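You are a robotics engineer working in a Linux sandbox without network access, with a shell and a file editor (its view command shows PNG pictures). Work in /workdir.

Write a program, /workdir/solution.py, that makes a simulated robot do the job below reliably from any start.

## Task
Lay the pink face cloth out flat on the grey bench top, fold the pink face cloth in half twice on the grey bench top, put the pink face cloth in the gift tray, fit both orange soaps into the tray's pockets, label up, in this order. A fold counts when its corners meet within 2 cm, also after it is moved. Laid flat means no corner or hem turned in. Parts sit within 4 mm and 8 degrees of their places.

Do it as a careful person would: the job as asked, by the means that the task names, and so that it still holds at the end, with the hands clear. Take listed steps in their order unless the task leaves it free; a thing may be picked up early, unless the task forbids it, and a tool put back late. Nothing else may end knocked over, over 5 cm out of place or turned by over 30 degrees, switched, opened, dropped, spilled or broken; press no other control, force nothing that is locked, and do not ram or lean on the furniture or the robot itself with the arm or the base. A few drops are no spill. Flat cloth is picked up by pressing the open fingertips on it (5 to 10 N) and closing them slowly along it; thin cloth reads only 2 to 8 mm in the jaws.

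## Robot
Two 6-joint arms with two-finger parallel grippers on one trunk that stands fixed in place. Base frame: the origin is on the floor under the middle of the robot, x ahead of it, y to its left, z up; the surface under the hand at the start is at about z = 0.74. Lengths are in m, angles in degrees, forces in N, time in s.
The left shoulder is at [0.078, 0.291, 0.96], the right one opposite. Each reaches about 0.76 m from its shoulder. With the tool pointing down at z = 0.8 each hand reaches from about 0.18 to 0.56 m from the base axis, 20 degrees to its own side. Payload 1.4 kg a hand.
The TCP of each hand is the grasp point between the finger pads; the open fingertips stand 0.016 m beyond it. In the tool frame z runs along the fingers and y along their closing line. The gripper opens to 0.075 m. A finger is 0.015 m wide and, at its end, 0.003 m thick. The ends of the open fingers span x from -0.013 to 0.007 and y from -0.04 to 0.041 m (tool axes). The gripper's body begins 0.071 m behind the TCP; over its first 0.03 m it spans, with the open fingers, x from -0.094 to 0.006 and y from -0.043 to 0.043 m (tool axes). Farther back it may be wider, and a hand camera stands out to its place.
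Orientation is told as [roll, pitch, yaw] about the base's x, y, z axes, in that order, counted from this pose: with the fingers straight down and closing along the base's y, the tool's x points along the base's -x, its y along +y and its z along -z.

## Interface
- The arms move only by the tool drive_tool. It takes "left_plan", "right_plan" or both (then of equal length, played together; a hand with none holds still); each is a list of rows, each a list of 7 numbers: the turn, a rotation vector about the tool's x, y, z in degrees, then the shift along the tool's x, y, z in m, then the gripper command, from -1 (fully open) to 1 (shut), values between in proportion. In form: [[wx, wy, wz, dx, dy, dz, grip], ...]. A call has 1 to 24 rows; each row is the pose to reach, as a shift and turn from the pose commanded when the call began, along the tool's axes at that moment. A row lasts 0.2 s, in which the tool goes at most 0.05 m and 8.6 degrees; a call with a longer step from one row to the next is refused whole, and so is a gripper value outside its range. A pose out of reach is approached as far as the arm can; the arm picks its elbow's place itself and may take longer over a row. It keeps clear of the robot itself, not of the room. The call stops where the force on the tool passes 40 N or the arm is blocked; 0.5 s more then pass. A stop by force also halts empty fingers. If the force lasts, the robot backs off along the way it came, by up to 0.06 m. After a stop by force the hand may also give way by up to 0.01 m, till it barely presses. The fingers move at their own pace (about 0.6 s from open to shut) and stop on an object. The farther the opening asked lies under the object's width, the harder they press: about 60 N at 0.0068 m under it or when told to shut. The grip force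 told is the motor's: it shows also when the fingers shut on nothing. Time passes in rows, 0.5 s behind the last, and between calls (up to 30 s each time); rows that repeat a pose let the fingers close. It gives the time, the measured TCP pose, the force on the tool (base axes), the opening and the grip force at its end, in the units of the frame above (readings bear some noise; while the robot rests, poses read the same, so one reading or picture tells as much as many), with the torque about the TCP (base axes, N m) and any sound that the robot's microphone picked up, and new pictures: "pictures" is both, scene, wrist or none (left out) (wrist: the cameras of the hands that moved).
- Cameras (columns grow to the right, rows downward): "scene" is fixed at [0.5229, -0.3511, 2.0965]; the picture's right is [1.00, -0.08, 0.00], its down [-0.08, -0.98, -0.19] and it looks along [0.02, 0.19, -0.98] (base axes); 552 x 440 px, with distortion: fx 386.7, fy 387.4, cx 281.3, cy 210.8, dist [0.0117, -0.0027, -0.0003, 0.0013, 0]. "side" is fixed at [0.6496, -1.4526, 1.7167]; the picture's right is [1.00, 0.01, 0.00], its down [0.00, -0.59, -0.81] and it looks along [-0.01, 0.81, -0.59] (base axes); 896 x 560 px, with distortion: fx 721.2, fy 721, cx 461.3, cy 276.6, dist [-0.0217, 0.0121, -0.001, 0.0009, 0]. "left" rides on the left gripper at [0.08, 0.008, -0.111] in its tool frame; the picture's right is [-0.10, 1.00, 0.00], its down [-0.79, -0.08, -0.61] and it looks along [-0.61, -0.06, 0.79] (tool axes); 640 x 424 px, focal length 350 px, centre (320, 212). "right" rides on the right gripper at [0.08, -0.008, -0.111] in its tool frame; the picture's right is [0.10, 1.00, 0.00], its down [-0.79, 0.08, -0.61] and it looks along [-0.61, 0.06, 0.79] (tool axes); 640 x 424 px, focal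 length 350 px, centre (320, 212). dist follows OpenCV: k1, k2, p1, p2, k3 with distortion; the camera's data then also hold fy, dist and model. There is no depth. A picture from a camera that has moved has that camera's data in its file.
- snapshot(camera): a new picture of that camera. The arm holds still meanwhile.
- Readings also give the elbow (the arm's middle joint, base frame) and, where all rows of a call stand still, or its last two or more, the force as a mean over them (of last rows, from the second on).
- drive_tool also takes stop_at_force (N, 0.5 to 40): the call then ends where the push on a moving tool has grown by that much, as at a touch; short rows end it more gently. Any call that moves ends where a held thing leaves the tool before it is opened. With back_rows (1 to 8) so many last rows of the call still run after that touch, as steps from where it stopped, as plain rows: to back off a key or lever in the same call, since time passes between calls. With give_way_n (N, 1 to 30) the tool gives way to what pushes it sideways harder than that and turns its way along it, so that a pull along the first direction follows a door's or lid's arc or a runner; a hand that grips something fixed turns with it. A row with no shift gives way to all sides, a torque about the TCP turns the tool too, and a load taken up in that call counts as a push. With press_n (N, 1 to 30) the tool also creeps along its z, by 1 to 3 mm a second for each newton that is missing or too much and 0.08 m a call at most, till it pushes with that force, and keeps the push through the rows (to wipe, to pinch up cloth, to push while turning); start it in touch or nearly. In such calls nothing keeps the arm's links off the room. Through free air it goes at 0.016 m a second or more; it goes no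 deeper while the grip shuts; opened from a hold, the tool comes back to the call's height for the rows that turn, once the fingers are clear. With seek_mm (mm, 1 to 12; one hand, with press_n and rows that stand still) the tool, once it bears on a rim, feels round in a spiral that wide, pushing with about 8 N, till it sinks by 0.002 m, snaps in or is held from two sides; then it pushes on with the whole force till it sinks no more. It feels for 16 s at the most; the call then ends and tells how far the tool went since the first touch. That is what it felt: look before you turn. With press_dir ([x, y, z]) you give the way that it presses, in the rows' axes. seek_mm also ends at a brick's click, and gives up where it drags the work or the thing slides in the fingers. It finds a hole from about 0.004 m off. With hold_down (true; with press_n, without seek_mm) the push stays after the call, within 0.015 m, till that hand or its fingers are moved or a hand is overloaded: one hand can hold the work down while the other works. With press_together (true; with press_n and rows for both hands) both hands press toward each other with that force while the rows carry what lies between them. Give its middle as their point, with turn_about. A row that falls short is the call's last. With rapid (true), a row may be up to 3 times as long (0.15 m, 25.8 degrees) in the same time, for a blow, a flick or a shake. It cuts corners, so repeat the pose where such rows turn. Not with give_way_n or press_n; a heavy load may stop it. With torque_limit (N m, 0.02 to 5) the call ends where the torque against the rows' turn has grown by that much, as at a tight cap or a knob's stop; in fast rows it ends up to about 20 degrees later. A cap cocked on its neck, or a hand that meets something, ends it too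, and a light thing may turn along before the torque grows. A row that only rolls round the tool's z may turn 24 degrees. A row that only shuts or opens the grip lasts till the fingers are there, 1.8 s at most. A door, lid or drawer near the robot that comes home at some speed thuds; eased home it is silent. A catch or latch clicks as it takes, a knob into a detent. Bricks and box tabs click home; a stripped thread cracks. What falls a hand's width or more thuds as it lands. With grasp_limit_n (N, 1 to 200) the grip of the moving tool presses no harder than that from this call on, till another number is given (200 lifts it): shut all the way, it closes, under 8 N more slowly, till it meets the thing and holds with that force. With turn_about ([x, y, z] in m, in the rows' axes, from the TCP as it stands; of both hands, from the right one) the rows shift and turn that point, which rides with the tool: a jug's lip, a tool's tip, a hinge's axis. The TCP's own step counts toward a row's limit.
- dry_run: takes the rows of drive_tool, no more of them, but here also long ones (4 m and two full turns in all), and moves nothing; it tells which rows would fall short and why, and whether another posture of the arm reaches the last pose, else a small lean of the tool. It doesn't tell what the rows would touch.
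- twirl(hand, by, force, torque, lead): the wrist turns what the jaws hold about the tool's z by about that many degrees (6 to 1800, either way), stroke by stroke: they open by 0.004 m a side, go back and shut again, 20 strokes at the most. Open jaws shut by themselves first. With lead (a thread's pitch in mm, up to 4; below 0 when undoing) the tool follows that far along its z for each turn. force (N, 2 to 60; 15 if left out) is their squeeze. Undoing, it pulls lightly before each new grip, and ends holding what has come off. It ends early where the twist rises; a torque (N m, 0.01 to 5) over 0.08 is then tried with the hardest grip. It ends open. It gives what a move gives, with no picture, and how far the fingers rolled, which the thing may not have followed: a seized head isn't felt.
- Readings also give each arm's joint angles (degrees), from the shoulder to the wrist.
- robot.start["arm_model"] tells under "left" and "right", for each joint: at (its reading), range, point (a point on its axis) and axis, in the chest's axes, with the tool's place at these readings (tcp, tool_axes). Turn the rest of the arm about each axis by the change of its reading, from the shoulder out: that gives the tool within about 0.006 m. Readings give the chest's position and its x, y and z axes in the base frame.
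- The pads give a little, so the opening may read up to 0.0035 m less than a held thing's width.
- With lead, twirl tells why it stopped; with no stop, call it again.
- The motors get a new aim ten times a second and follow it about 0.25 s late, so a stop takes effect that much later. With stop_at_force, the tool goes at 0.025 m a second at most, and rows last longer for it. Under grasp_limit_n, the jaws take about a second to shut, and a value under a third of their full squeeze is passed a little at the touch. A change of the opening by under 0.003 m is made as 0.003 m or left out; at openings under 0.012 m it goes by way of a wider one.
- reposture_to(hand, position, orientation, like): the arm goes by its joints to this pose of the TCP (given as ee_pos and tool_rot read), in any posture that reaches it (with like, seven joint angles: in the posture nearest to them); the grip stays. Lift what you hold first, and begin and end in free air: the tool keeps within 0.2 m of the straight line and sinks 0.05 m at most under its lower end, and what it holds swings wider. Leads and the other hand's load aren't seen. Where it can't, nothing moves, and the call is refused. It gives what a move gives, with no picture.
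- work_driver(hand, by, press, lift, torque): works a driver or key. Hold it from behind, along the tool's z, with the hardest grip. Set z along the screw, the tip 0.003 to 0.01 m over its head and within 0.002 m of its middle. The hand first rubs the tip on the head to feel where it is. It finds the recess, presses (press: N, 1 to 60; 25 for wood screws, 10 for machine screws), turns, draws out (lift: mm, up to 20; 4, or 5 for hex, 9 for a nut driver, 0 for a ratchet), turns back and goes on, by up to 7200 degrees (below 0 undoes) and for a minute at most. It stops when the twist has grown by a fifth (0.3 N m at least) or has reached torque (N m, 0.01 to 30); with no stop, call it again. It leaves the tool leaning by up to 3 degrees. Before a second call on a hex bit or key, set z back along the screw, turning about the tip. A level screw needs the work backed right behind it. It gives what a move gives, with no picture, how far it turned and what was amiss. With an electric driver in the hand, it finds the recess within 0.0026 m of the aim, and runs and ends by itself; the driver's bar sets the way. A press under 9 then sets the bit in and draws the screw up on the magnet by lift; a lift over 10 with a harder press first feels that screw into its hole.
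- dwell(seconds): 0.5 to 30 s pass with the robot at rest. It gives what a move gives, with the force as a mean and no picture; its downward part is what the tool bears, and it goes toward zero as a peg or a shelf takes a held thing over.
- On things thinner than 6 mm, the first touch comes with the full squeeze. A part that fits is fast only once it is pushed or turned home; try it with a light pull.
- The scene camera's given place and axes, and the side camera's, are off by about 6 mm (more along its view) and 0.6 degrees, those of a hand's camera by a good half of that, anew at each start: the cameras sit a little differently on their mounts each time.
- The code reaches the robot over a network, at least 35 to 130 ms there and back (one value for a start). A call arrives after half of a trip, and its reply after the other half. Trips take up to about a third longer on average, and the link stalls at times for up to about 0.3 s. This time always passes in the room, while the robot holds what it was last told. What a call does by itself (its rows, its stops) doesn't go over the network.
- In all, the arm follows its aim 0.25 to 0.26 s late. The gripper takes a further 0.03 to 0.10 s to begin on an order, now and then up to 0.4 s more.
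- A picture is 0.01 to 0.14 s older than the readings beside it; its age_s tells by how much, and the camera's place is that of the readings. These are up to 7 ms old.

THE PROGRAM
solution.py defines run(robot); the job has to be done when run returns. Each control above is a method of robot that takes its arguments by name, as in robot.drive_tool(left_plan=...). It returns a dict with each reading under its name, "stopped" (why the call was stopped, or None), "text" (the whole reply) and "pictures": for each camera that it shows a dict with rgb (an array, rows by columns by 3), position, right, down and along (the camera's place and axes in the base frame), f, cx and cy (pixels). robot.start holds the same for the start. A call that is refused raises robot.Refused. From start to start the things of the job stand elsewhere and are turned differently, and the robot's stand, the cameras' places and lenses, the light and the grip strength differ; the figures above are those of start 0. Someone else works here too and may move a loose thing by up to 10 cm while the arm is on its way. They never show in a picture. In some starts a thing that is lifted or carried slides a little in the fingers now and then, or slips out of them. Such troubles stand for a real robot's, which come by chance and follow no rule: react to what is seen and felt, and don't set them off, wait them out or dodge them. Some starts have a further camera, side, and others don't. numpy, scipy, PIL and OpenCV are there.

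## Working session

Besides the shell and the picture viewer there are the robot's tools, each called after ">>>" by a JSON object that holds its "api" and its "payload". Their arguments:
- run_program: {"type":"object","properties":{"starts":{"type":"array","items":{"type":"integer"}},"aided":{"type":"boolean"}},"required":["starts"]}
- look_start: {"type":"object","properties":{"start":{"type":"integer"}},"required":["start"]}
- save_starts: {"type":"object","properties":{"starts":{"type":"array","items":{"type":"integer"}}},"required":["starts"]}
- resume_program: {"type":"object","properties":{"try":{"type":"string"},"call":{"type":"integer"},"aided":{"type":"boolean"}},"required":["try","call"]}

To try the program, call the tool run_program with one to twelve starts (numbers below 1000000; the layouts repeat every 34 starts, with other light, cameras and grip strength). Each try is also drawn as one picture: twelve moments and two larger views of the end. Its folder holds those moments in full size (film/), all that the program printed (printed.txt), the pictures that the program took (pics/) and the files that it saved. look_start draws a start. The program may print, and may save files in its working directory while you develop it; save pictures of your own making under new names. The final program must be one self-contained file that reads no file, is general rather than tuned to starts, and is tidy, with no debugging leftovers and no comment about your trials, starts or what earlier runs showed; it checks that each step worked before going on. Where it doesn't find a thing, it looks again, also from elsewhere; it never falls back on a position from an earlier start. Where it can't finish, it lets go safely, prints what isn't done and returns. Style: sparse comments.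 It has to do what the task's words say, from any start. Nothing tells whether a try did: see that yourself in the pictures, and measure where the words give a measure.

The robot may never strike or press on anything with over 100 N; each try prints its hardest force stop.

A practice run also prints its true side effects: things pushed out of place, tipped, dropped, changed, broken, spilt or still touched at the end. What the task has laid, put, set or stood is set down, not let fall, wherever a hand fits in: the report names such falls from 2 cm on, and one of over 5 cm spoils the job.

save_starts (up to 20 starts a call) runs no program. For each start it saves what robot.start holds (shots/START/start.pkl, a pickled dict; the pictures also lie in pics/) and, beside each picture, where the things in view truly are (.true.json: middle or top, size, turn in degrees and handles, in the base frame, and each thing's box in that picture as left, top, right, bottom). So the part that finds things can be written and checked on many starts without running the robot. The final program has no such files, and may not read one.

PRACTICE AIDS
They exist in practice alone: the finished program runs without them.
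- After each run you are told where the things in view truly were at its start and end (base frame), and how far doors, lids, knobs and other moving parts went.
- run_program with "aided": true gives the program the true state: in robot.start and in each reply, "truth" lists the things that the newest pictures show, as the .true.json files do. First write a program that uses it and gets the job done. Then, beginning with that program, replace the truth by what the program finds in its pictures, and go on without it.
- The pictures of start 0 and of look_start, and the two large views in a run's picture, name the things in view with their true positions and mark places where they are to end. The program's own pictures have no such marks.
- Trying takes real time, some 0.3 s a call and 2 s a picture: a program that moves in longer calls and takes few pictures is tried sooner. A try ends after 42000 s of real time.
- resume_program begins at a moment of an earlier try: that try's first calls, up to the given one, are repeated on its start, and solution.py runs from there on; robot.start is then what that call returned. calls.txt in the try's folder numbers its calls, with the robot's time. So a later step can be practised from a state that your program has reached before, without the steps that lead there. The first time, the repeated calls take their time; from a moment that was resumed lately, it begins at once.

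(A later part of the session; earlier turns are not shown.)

```bash
cd /workdir; mkdir -p v; cat > mont.py <<'E'
import cv2,numpy as np,sys
def mont(ims,cols,out,sz=None):
    if sz is None: sz=(max(i.shape[1] for i in ims),max(i.shape[0] for i in ims))
    ims=[cv2.resize(i,sz,interpolation=cv2.INTER_AREA if i.shape[1]>sz[0] else cv2.INTER_CUBIC) for i in ims]
    while len(ims)%cols: ims.append(np.zeros_like(ims[0]))
    cv2.imwrite(out,np.vstack([np.hstack(ims[i:i+cols]) for i in range(0,len(ims),cols)]))
E
python3 -c "
from mont import *
for k,r in enumerate([range(0,12),range(12,24),range(24,34)]):
    ims=[]
    for i in r:
        im=cv2.imread(f'shots/{i}/pics/000_scene.png'); cv2.putText(im,str(i),(5,25),0,0.9,(0,0,255),2); ims.append(im)
    mont(ims,4,f'v/m{k}.png',(480,383))
"
```

```text
(no output)
```

View /workdir/v/m0.png

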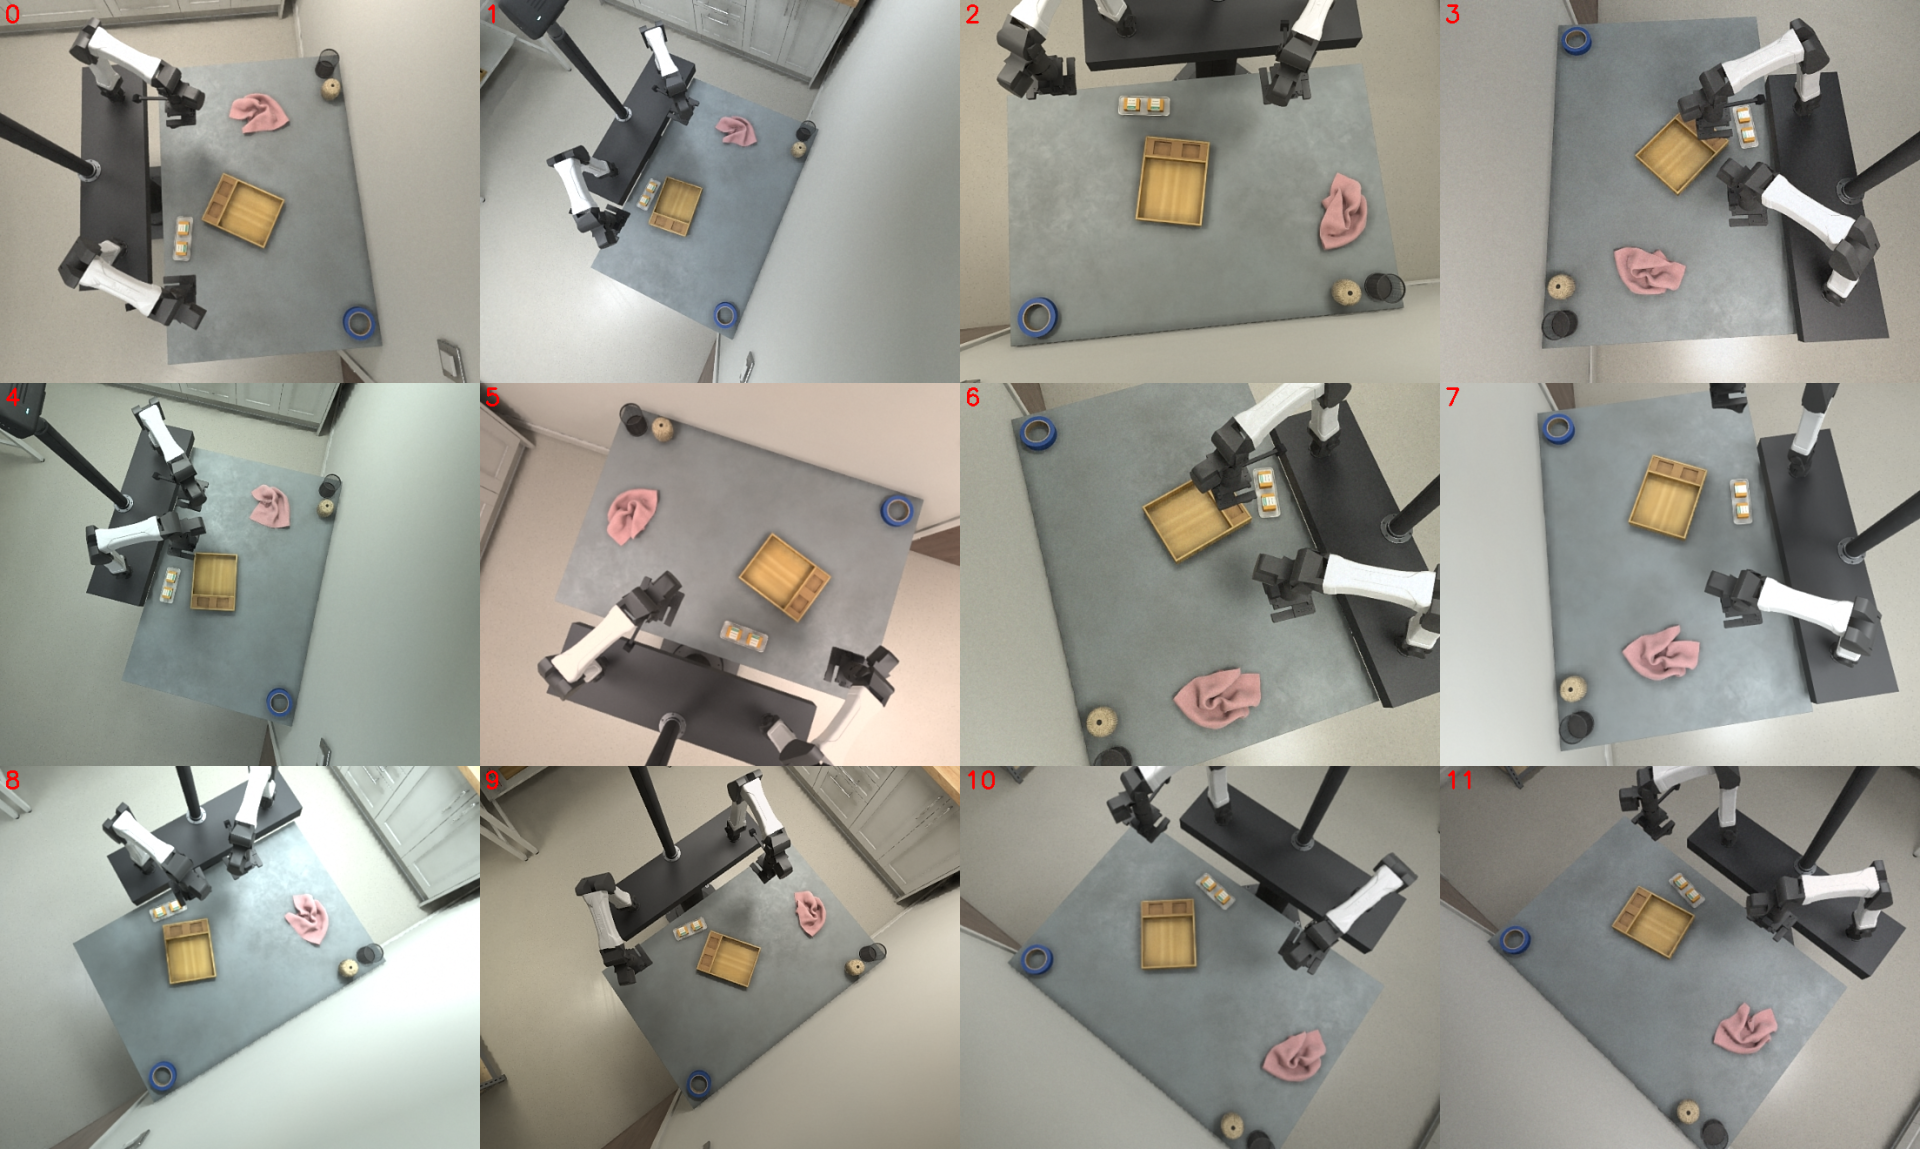

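View /workdir/v/m1.png

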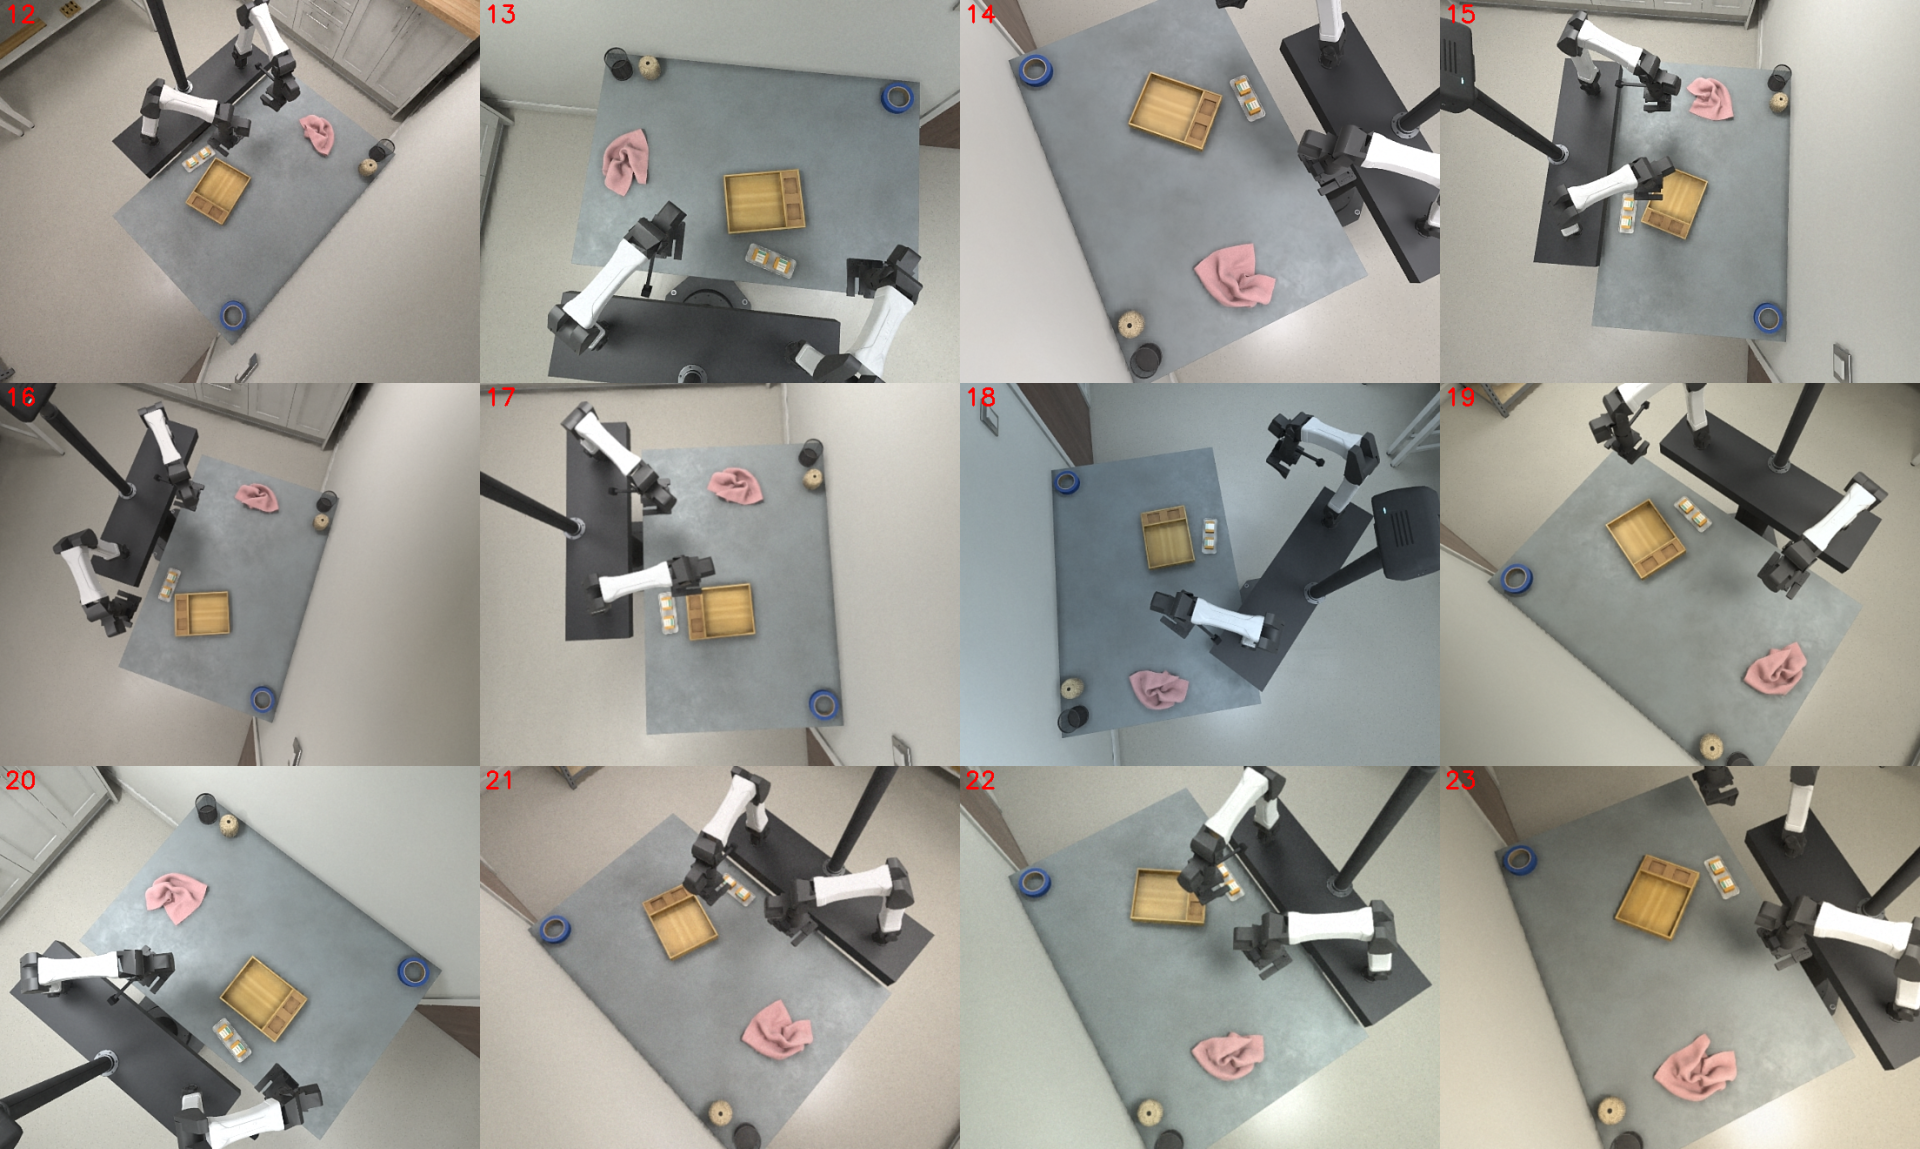

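```bash
cd /workdir; cat > geo.py <<'E'
import numpy as np, cv2
def project(cam,P):
    P=np.atleast_2d(P)-np.array(cam['position'])
    R=np.array([cam['right'],cam['down'],cam['along']])
    c=P@R.T; x=c[:,0]/c[:,2]; y=c[:,1]/c[:,2]
    d=cam.get('dist')
    if d is not None:
        k1,k2,p1,p2,k3=d; r2=x*x+y*y; g=1+k1*r2+k2*r2*r2+k3*r2**3
        x,y=x*g+2*p1*x*y+p2*(r2+2*x*x), y*g+p1*(r2+2*y*y)+2*p2*x*y
    return np.c_[cam['f']*x+cam['cx'],cam.get('fy',cam['f'])*y+cam['cy']]
def ortho(cam,rgb,c,half,res,z):
    n=int(2*half/res); u=(np.arange(n)-n/2+.5)*res
    X=c[0]-u[:,None]+0*u[None]; Y=c[1]-u[None]+0*u[:,None]
    uv=project(cam,np.c_[X.ravel(),Y.ravel(),np.full(n*n,z)]).astype(np.float32).reshape(n,n,2)
    return cv2.remap(rgb,uv[...,0],uv[...,1],cv2.INTER_CUBIC)
E
python3 -c "
from mont import *; from geo import *
import pickle,json
ims=[]
for i in range(34):
    s=pickle.load(open(f'shots/{i}/start.pkl','rb'));t=json.load(open(f'shots/{i}/pics/000_scene.true.json'))['things'][0]
    cam=s['pictures']['scene']; c=t['centre']
    im=ortho(cam,cam['rgb'][...,::-1].copy(),c,0.16,0.0012,0.755)
    for k,p in enumerate(t['own_corners']):
        q=(int((c[1]-p[1]+.16)/.0012),int((c[0]-p[0]+.16)/.0012))
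        cv2.circle(im,q,3,(255,0,0),-1); cv2.putText(im,'%d:%d'%(k,(p[2]-.74)*1000),q,0,0.45,(0,255,255),1)
    cv2.putText(im,str(i),(5,25),0,0.9,(0,0,255),2); ims.append(im)
mont(ims,7,'v/m0.png')
"
```

```text
(no output)
```

View /workdir/v/m0.png

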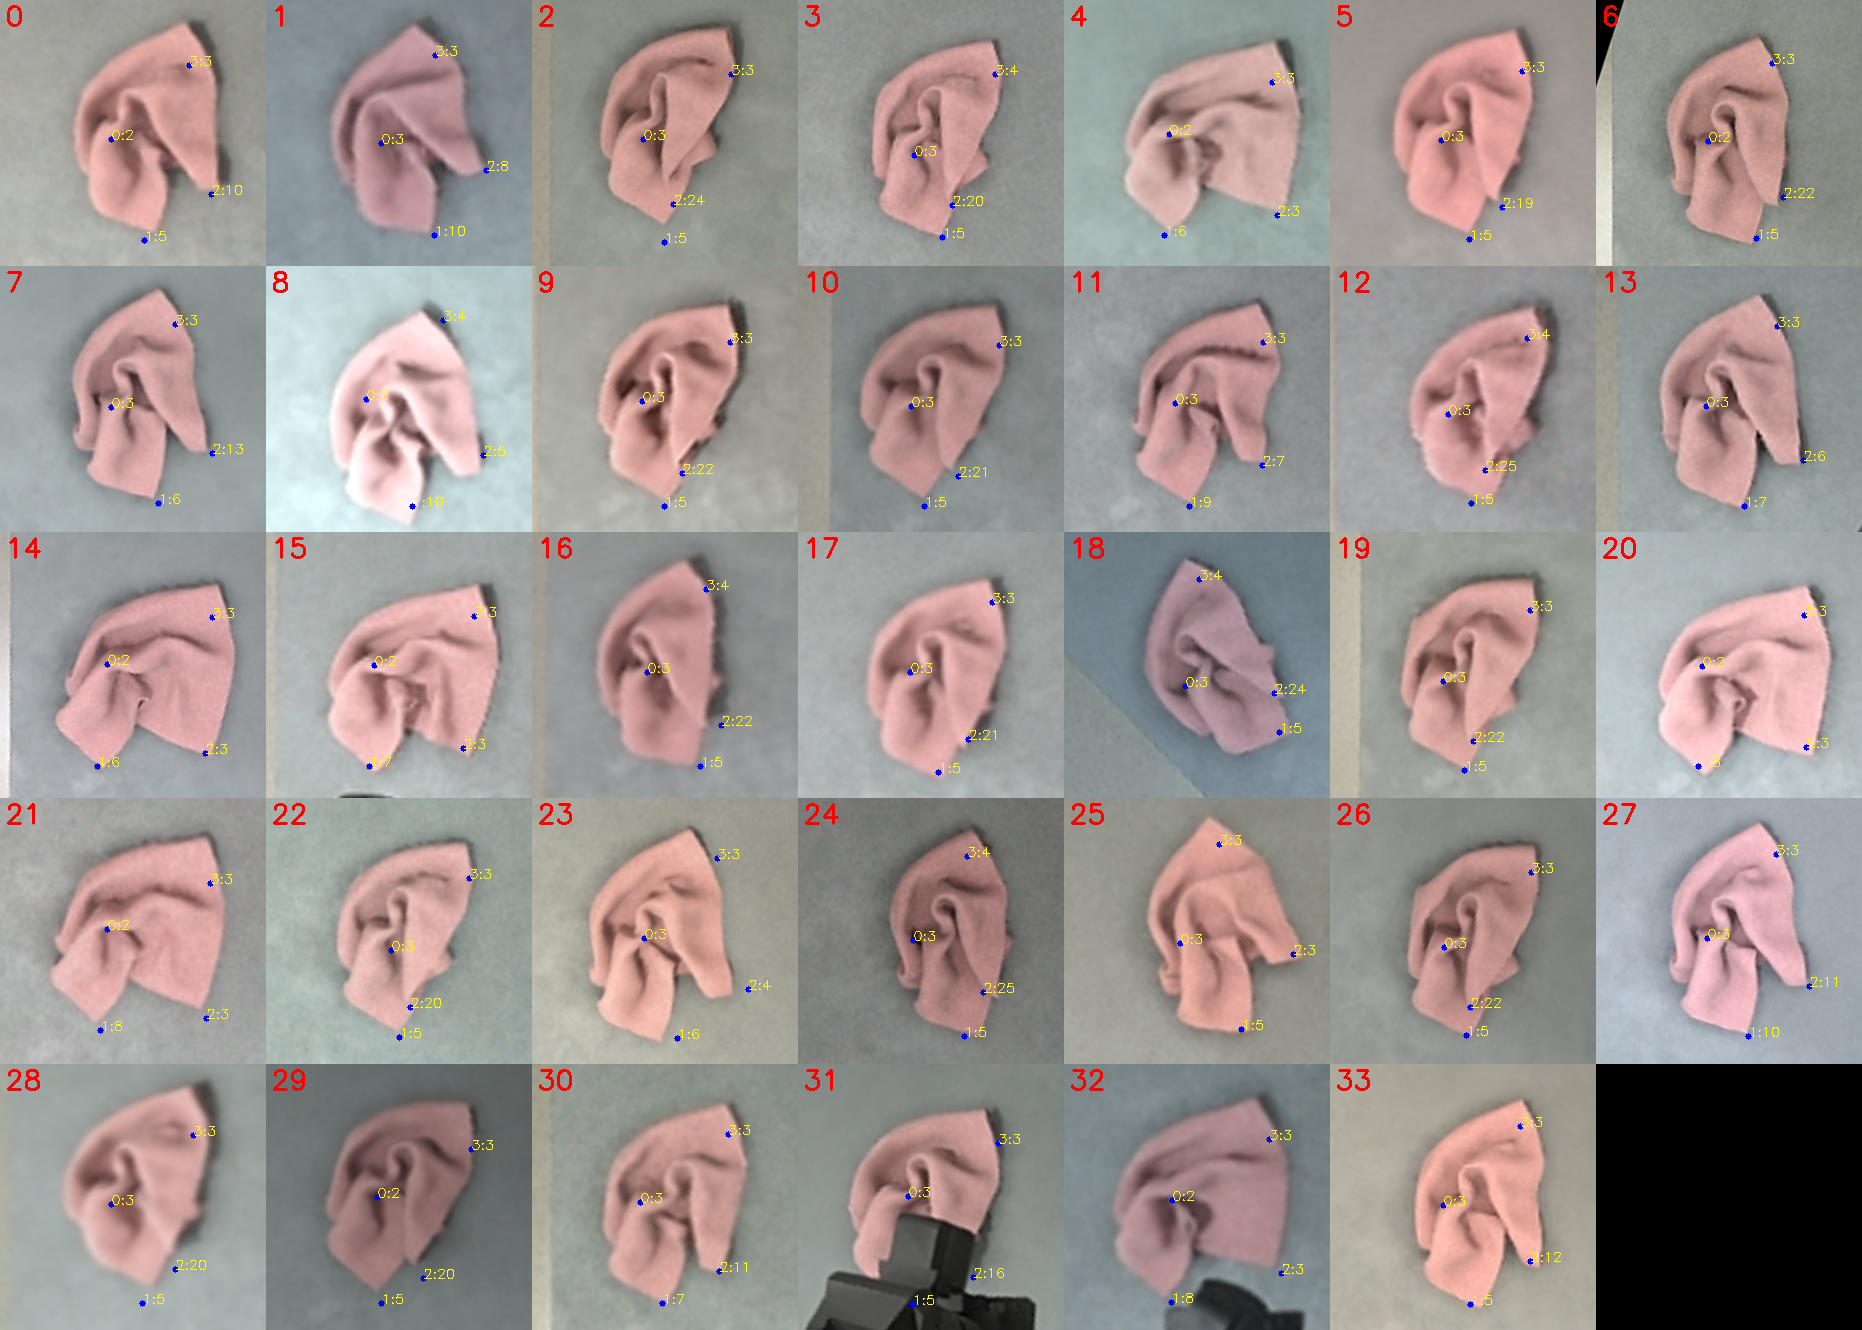

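```bash
cd /workdir; python3 -c "
from mont import *; from geo import *
import pickle,json
ims=[]
for i in [0,5,13,19]:
    s=pickle.load(open(f'shots/{i}/start.pkl','rb'))
    cam=s['pictures']['side']; im=cam['rgb'][...,::-1].copy()
    im=(255*(im/255.)**0.6).astype(np.uint8)
    print(cam['position'])
    for h in ['left','right']:
        p=project(cam,s[h+'_ee_pos'])[0]; q=project(cam,s['pictures'][h]['position'])[0]
        M=np.array([[4,0,240-4*p[0]],[0,4,460-4*p[1]]]); w=cv2.warpAffine(im,M,(480,540),flags=cv2.INTER_CUBIC)
        for a,c in ((p,(0,0,255)),(q,(0,255,0))): cv2.circle(w,tuple((M@[*a,1]).astype(int)),4,c,-1)
        ims.append(w)
mont(ims,4,'v/m0.png')
ims=[cv2.imread(f'shots/{i}/pics/000_right.png') for i in [0,3,6,17,22,27]]
mont(ims,3,'v/m1.png')
"
```

```text
[ 0.6496 -1.4526  1.7167]
[0.8142 0.947  1.561 ]
[ 0.5738 -0.938   1.8026]
[0.8431 0.7499 1.782 ]
```

View /workdir/v/m0.png

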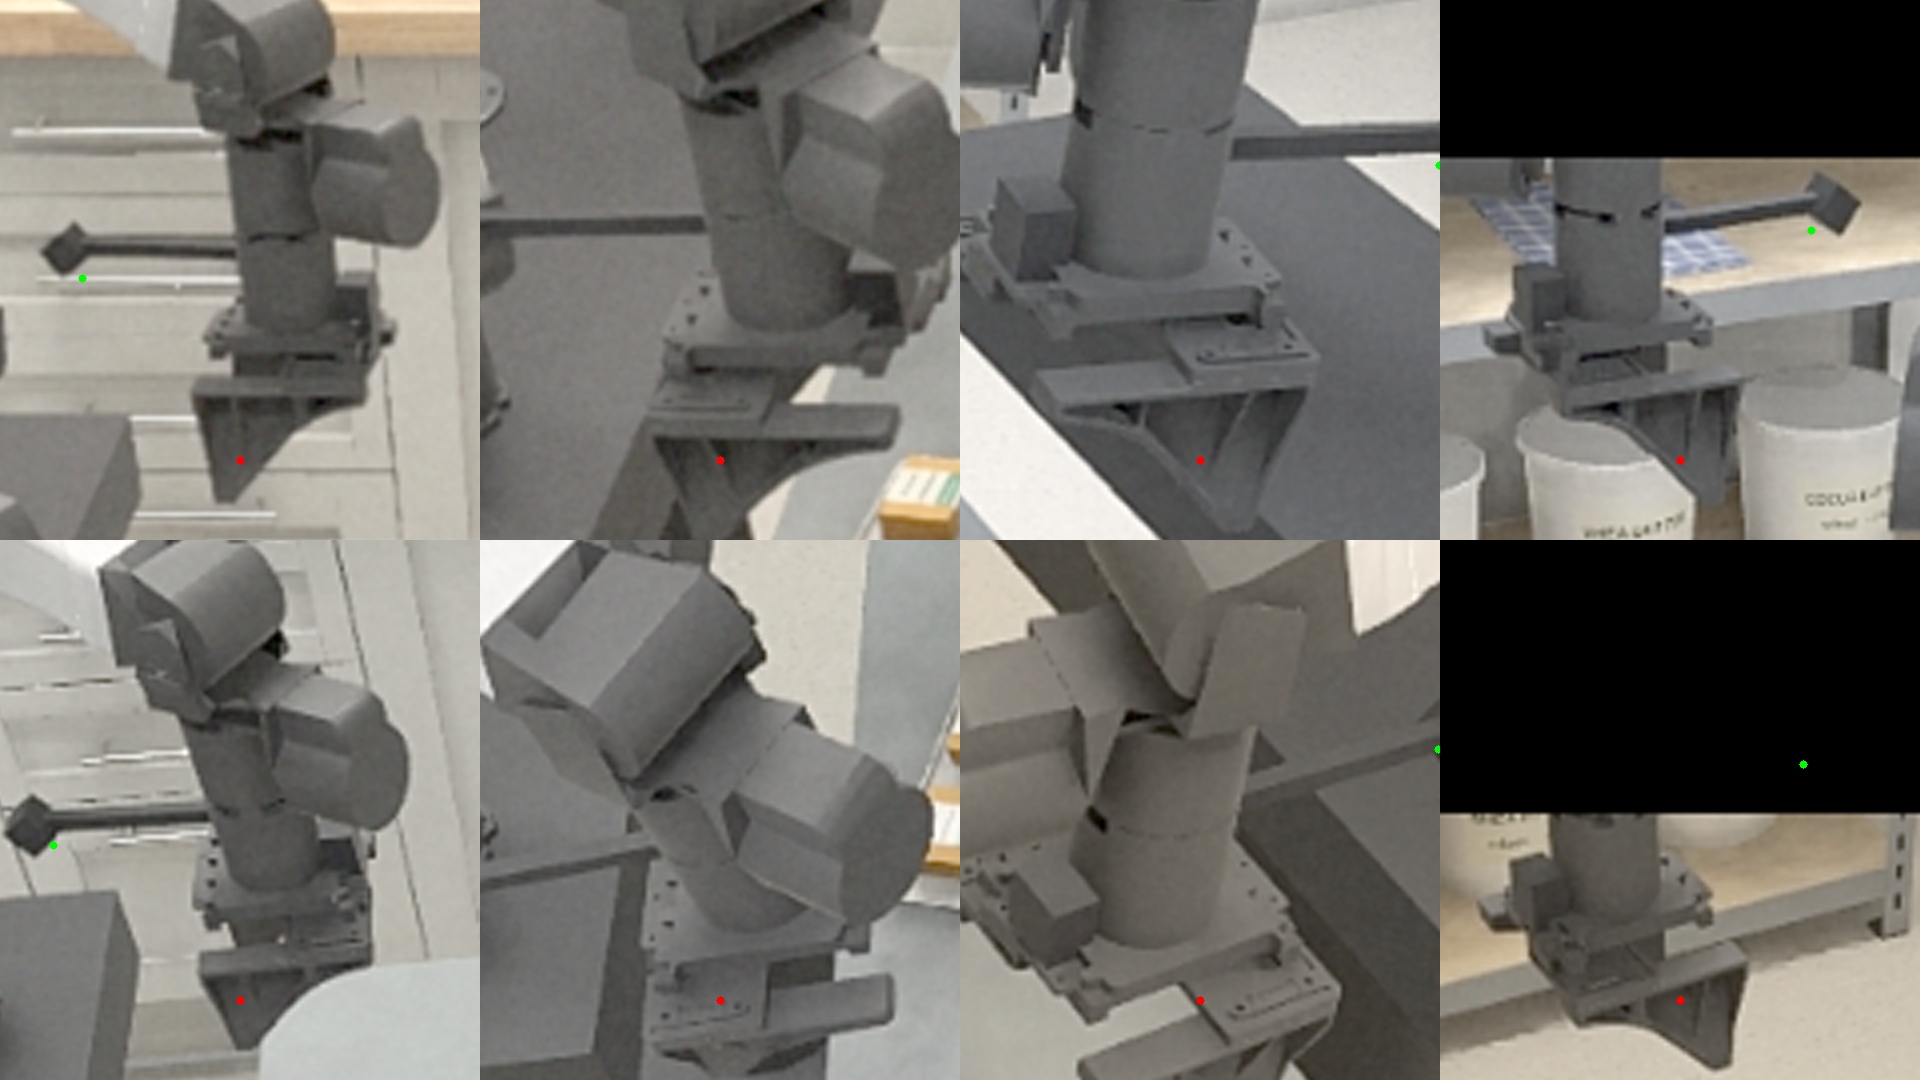

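View /workdir/v/m1.png

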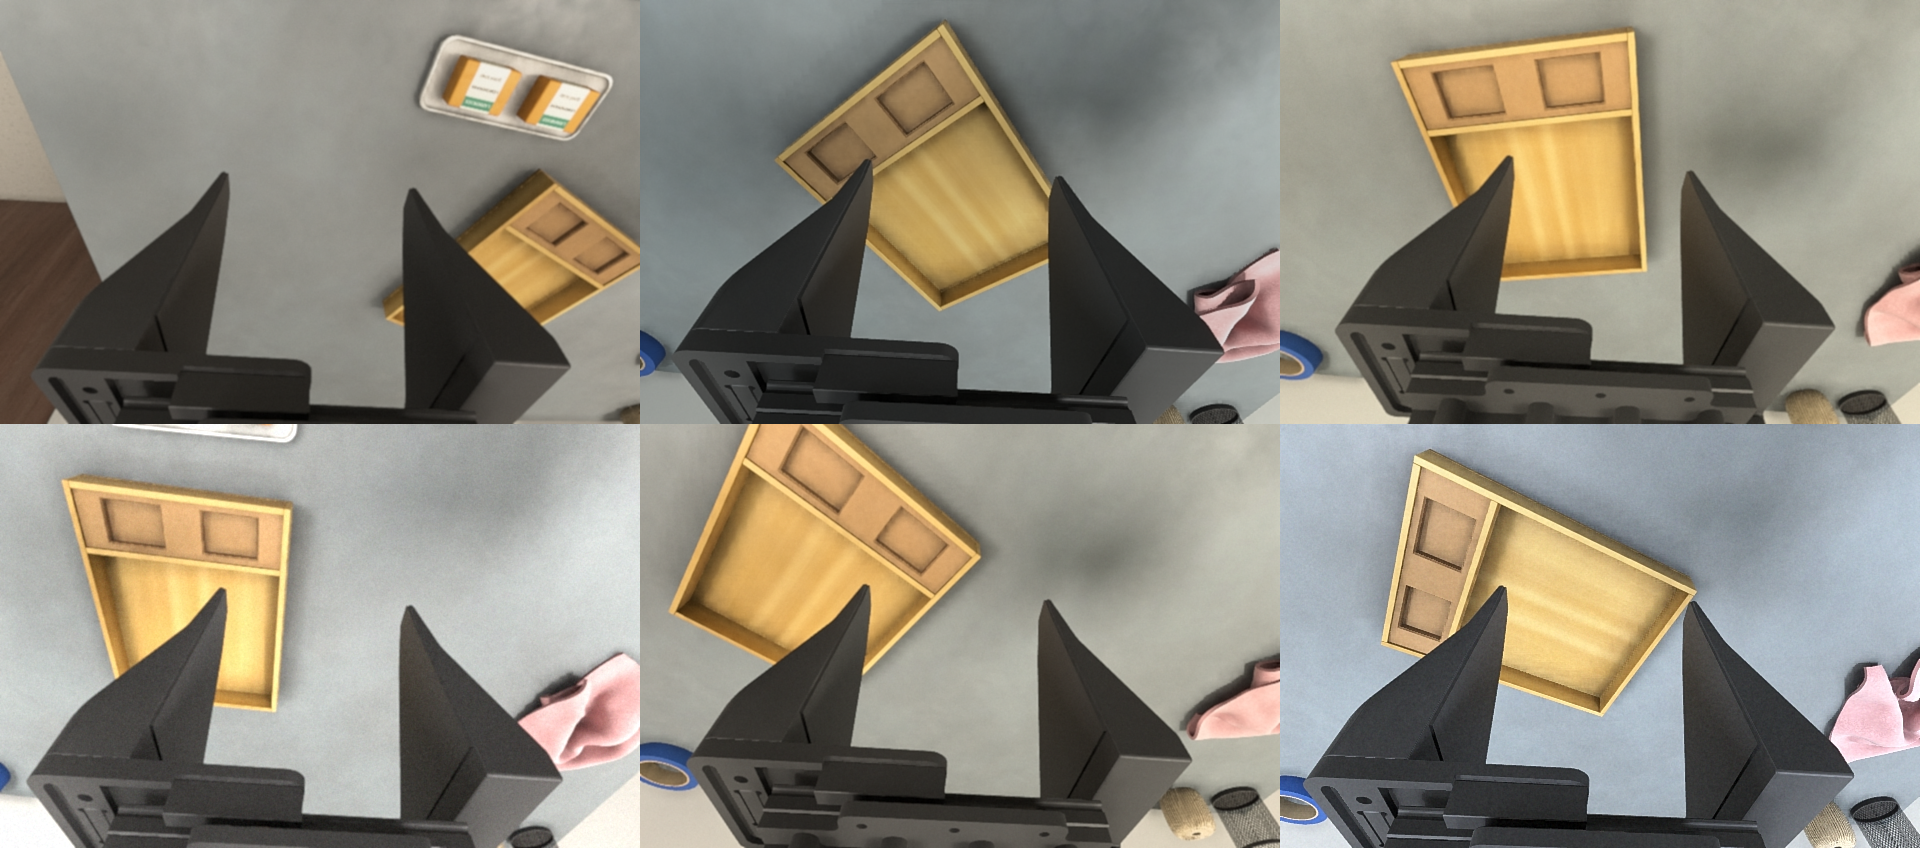

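```bash
cd /workdir; cat > lib0.py <<'E'
import math, time, pickle
import numpy as np, cv2
from scipy.spatial.transform import Rotation as Rot
np.set_printoptions(precision=4, suppress=True, linewidth=200)
DOWN = np.diag([-1.0, 1.0, -1.0])
def rot_of(rpy): return Rot.from_euler('xyz', rpy, degrees=True).as_matrix() @ DOWN
def rpy_of(R): return Rot.from_matrix(R @ DOWN).as_euler('xyz', degrees=True)
def tool(yaw, tilt=0.0, toward=0.0):
    a = math.radians(toward)
    lean = Rot.from_rotvec(math.radians(tilt) * np.array([math.sin(a), -math.cos(a), 0])).as_matrix()
    return lean @ rot_of([0, 0, yaw])
def gcmd(w): return float(np.clip(1 - 2 * w / 0.075, -1, 1))
class Bot:
    def __init__(s, robot):
        s.r = robot; s.last = robot.start; s.cmd = {}; s.grip = {}
        s.log=[]
        for h in ('left', 'right'):
            s.cmd[h] = s.pose(h); w=robot.start[h+'_width']; s.grip[h] = 1.0 if robot.start[h+'_finger_force']>3 else gcmd(w)
    def pose(s, h): return np.array(s.last[h + '_ee_pos'], float), rot_of(s.last[h + '_tool_rot'])
    def show(s, h, tag=''):
        p, R = s.pose(h); L = s.last
        print(f"{tag:10s} t={L['time_s']:.1f} {h[0]} p={p} err={(p - s.cmd[h][0]) * 1000} rot={L[h + '_tool_rot']} F={L[h + '_wrist_force']} w={L[h + '_width']} ff={L[h + '_finger_force']} j={L[h+'_joint angles']} stop={L['stopped']}")
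    def move(s, step=0.03, hold=0, pictures=None, **kw):
        paths = {h: kw.pop(h) for h in ('left', 'right') if h in kw}
        n = len(next(iter(paths.values())))
        seq = {h: [] for h in paths}; cur = {h: (*s.cmd[h], s.grip[h]) for h in paths}
        for i in range(n):
            tg = {}; m = 1
            for h in paths:
                p, R, g = paths[h][i]
                p = cur[h][0] if p is None else np.array(p, float); R = cur[h][1] if R is None else R; g = cur[h][2] if g is None else g
                rv = Rot.from_matrix(cur[h][1].T @ R).as_rotvec(); tg[h] = (p, R, g, rv)
                m = max(m, math.ceil(np.linalg.norm(p - cur[h][0]) / step-1e-6), math.ceil(math.degrees(np.linalg.norm(rv)) / 8.0))
            for h in paths:
                p, R, g, rv = tg[h]; p0, R0, g0 = cur[h]
                for k in range(1, m + 1):
                    f = k / m
                    seq[h].append((p0 + f * (p - p0), R0 @ Rot.from_rotvec(f * rv).as_matrix(), g0 + f * (g - g0)))
                cur[h] = (p, R, g)
        for h in paths: seq[h] += [seq[h][-1]] * hold
        N = len(next(iter(seq.values())))
        for a in range(0, N, 24):
            args = {}
            for h in paths:
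                p0, R0 = s.cmd[h]
                args[h + '_plan'] = [[*map(float, np.degrees(Rot.from_matrix(R0.T @ R).as_rotvec())), *map(float, R0.T @ (p - p0)), float(g)] for p, R, g in seq[h][a:a + 24]]
            if pictures and a + 24 >= N: args['pictures'] = pictures
            s.last = s.r.drive_tool(**args, **kw)
            for h in paths:
                p, R, g = seq[h][a:a + 24][-1]; s.cmd[h] = (p, R); s.grip[h] = g
            extra=[l for l in s.last['text'].split('\n') if not l.startswith(('left_','right_','time_s','chest'))]
            if extra: print('   |',extra)
            if s.last['stopped']:
                for h in paths: s.cmd[h] = s.pose(h)
                break
        return s.last
    def snap(s, cam):
        s.last = s.r.snapshot(camera=cam); return s.last['pictures'][cam]
def cloth_truth(r):
    for t in r.get('truth', []):
        if 'cloth' in t['name']: return t
E
cat > e1.py <<'E'
def run(robot):
    t0=time.time()
    b=Bot(robot)
    print(robot.start.keys()); print(robot.start['truth'])
    c=cloth_truth(robot.start); oc=np.array(c['own_corners'])
    p=oc[1].copy(); d=np.array(c['centre'])-p; d[2]=0; d/=np.linalg.norm(d)
    g=p+0.02*d
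    R=tool(0,10,0)
    b.move(left=[([g[0],g[1],0.85],R,gcmd(0.05))],pictures='both'); b.show('left','above'); print(time.time()-t0)
    b.move(left=[([g[0],g[1],0.79],R,None)],pictures='wrist'); b.show('left','near'); print(time.time()-t0)
    b.move(left=[([g[0],g[1],0.77],R,None)]); b.show('left','near'); print(time.time()-t0)
    b.move(left=[(None,None,None)]*6,press_n=7,pictures='wrist'); b.show('left','press'); print(b.last['text']); print(time.time()-t0)
    b.move(left=[(None,None,gcmd(w)) for w in np.linspace(0.045,0,10)],hold=2,press_n=7,pictures='wrist'); b.show('left','pinch'); print(time.time()-t0)
    b.cmd['left']=b.pose('left')
    b.move(left=[(b.cmd['left'][0]+[0,0,0.06],None,None)],step=0.015,pictures='both'); b.show('left','lift'); print(time.time()-t0)
    print(cloth_truth(b.last))
    b.move(left=[([0.45,0.2,1.15],tool(0,50,0),None)],step=0.025,hold=3,pictures='both'); b.show('left','lift'); print(time.time()-t0)
    print(cloth_truth(b.last))
    b.snap('side'); print(b.last.keys())
E
cat lib0.py e1.py > solution.py
```

```text
(no output)
```

>>> {"api": "run_program", "payload": {"starts": [0], "aided": true}}

```text
start 0: the program ran to its end; ended at 16 s after 8 calls; force stops 0; side effects: gs cloth is still touched; picture: runs/003_start0/film.png
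truly, at the start (base frame, m): pink face cloth middle [0.621, 0.231, 0.757], its own corners [[0.614, 0.257, 0.742], [0.493, 0.218, 0.745], [0.547, 0.137, 0.75], [0.703, 0.164, 0.743]], 41% lying open; grey bench top top [0.595, -0.13, 0.74], turned -90.0 degrees; gift tray top [0.548, -0.199, 0.745], turned 151.0 degrees; wooden gift tray middle [0.521, -0.184, 0.756], turned 151.0 degrees; lemongrass guest soap middle [0.28, -0.236, 0.754], turned -98.0 degrees; lemongrass guest soap middle [0.269, -0.313, 0.754], turned -98.0 degrees; white soap tray middle [0.275, -0.274, 0.744], turned -98.0 degrees
truly, at the end (base frame, m): pink face cloth middle [0.487, 0.202, 0.95], its own corners [[0.49, 0.18, 0.868], [0.448, 0.2, 1.09], [0.424, 0.197, 0.911], [0.521, 0.215, 0.779]], 17% lying open; grey bench top top [0.595, -0.13, 0.74], turned -90.0 degrees; gift tray top [0.548, -0.199, 0.745], turned 151.0 degrees; wooden gift tray middle [0.521, -0.184, 0.756], turned 151.0 degrees; lemongrass guest soap middle [0.28, -0.236, 0.754], turned -98.0 degrees; lemongrass guest soap middle [0.269, -0.313, 0.754], turned -98.0 degrees; white soap tray middle [0.275, -0.274, 0.744], turned -98.0 degrees
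.3 l p=[0.5174 0.217  0.7613] err=[ 4.5024 -3.0209 -8.7   ] rot=[-0.4, -10.4, 0.3] F=[-2.7, -0.5, 3.0] w=0.05 ff=0.1 j=[9.9, 54.8, 0.0, 73.9, 41.0, 91.4, 10.0] stop=None
time_s: 6.3
left_ee_pos: [0.5174, 0.217, 0.7613]
left_tool_rot: [-0.4, -10.4, 0.3]
left_wrist_force: [-2.7, -0.5, 3.0]
left_mean force: [-0.91, -0.17, 3.07]
left_torque: [-0.03, 0.1, 0.08]
left_width: 0.05
left_finger_force: 0.1
left_joint angles: [9.9, 54.8, 0.0, 73.9, 41.0, 91.4, 10.0]
left_elbow: [0.2921, 0.26, 1.112]
right_ee_pos: [0.2624, -0.4642, 0.9605]
right_tool_rot: [-0.5, 0.7, -0.4]
right_wrist_force: [0.6, -0.5, -0.4]
right_mean force: [-0.18, 0.06, -0.02]
right_torque: [0.0, 0.0, 0.01]
right_width: 0.075
right_finger_force: 0.1
right_joint angles: [-33.3, 5.7, 0.0, 103.2, 71.5, 90.8, -32.9]
right_elbow: [0.0991, -0.3249, 1.223]
left joints allow a turn about the tool's z of: [130.0, -110.0]
chest position: [-0.0001, 0.0, 0.96]
chest axes: [[1.0, 0.0, 0.0], [0.0, 1.0, 0.0], [0.0, 0.0, 1.0]]
16.821752309799194
   | ["left joints allow a turn about the tool's z of: [130.0, -110.0]"]
pinch      t=10.1 l p=[0.5249 0.2186 0.7572] err=[ 12.0024  -1.4209 -12.8   ] rot=[0.0, -11.4, 0.2] F=[-11.4, 1.5, 10.1] w=0.0036 ff=60.2 j=[9.7, 56.0, 0.0, 72.7, 40.0, 92.0, 9.7] stop=None
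52.820847511291504
   | ["left joints allow a turn about the tool's z of: [130.0, -110.0]"]
lift       t=11.5 l p=[0.5144 0.2205 0.769 ] err=[-10.5   1.9 -48.2] rot=[0.5, -8.3, 0.1] F=[-0.7, -0.1, -3.7] w=0.0035 ff=59.8 j=[9.7, 55.5, 0.0, 70.8, 45.7, 91.9, 9.7] stop=None
66.18443393707275
{'name': 'pink face cloth', 'centre': [0.62, 0.23, 0.757], 'corners': [[0.519, 0.273, 0.749], [0.547, 0.137, 0.75], [0.744, 0.176, 0.755], [0.671, 0.289, 0.758]], 'top_z': 0.789, 'own_corners': [[0.613, 0.257, 0.743], [0.491, 0.218, 0.755], [0.547, 0.137, 0.75], [0.703, 0.164, 0.743]], 'lies_open': 0.4}
   | ["left joints allow a turn about the tool's z of: [130.0, -110.0]"]
lift       t=15.4 l p=[0.4595 0.2009 1.1111] err=[  9.5   0.9 -38.9] rot=[0.1, -47.2, -0.4] F=[0.4, 1.4, -5.2] w=0.0035 ff=60.1 j=[17.8, 2.6, 0.0, 81.7, 49.9, 102.8, 12.1] stop=None
98.82218217849731
{'name': 'pink face cloth', 'centre': [0.488, 0.202, 0.95], 'corners': [[0.429, 0.181, 0.909], [0.529, 0.135, 0.874], [0.515, 0.253, 0.842], [0.442, 0.254, 0.86]], 'top_z': 1.119, 'own_corners': [[0.493, 0.178, 0.869], [0.448, 0.2, 1.09], [0.422, 0.192, 0.911], [0.522, 0.219, 0.779]], 'lies_open': 0.17}
dict_keys(['stopped', 'text', 'taken', 'truth', 'pictures'])
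```

```bash
cd /workdir; ls -R runs/003_start0; cat runs/003_start0/calls.txt; head -c 3000 runs/003_start0/printed.txt | tail -c 1900
```

```text
runs/003_start0:
calls.txt
film
film.png
pics
printed.txt
solution.py

runs/003_start0/film:
00_0s.png
01_0s.png
02_3s.png
03_3s.png
04_10s.png
05_10s.png
06_11s.png
07_11s.png
08_15s.png
09_15s.png
10_16s.png
11_16s.png

runs/003_start0/pics:
000_left.json
000_left.png
000_right.json
000_right.png
000_scene.json
000_scene.png
000_side.json
000_side.png
001_left.json
001_left.png
001_scene.json
001_scene.png
002_left.json
002_left.png
004_left.json
004_left.png
005_left.json
005_left.png
007_left.json
007_left.png
007_scene.json
007_scene.png
008_left.json
008_left.png
008_scene.json
008_scene.png
009_side.json
009_side.png
1 2.7 s drive_tool
2 3.7 s drive_tool
3 4.5 s drive_tool
4 6.3 s drive_tool
5 10.1 s drive_tool
6 11.5 s drive_tool
7 15.4 s drive_tool
8 15.5 s snapshot
'size': [0.052, 0.04, 0.02], 'yaw': -98.0, 'tilt': 0, 'foot_top_z': [0.744, 0.764]}, {'name': 'lemongrass guest soap', 'centre': [0.269, -0.313, 0.754], 'size': [0.052, 0.04, 0.02], 'yaw': -98.0, 'tilt': 0, 'foot_top_z': [0.744, 0.764]}, {'name': 'white soap tray', 'centre': [0.275, -0.274, 0.744], 'size': [0.17, 0.066, 0.008], 'yaw': -98.0, 'tilt': 0, 'foot_top_z': [0.74, 0.748]}]
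   | ["left joints allow a turn about the tool's z of: [130.0, -110.0]"]
above      t=2.7 l p=[0.5062 0.2188 0.8557] err=[-6.6976 -1.2209  5.7   ] rot=[-0.3, -9.7, 0.3] F=[-11.2, 2.6, -1.5] w=0.05 ff=0.2 j=[9.8, 45.4, 0.0, 68.7, 56.3, 91.4, 10.0] stop=None
5.945626497268677
   | ["left joints allow a turn about the tool's z of: [130.0, -110.0]"]
near       t=3.7 l p=[0.5077 0.2184 0.7988] err=[-5.1976 -1.6209  8.8   ] rot=[-0.2, -8.9, 0.3] F=[0.8, -0.3, 1.0] w=0.05 ff=0.2 j=[9.8, 50.5, 0.0, 72.9, 47.8, 91.4, 10.0] stop=None
9.015174150466919
   | ["left joints allow a turn about the tool's z of: [130.0, -110.0]"]
near       t=4.5 l p=[0.5149 0.217  0.7817] err=[ 2.0024 -3.0209 11.7   ] rot=[-0.4, -10.4, 0.3] F=[0.3, -0.4, 2.9] w=0.05 ff=0.0 j=[9.9, 52.2, 0.0, 73.9, 43.7, 91.4, 10.0] stop=None
10.61610198020935
   | ["left joints allow a turn about the tool's z of: [130.0, -110.0]"]
press      t=6.3 l p=[0.5174 0.217  0.7613] err=[ 4.5024 -3.0209 -8.7   ] rot=[-0.4, -10.4, 0.3] F=[-2.7, -0.5, 3.0] w=0.05 ff=0.1 j=[9.9, 54.8, 0.0, 73.9, 41.0, 91.4, 10.0] stop=None
time_s: 6.3
left_ee_pos: [0.5174, 0.217, 0.7613]
left_tool_rot: [-0.4, -10.4, 0.3]
left_wrist_force: [-2.7, -0.5, 3.0]
left_mean force: [-0.91, -0.17, 3.07]
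left_torque: [-0.03, 0.1, 0.08]
left_width: 0.05
left_finger_force: 0.1
left_joint angles: [9.9, 54.8, 0.0, 73.9, 41.0, 91.4, 10.0]
left_elbow: [0.2921, 0.26, 1.112]
right_ee_pos: [0.2624, -0.4642, 0.9605]
right_tool_rot: [-0.5, 0.7, -0.4]
right_wrist_force: [0.6, -0.5, -0.4]
ri
```

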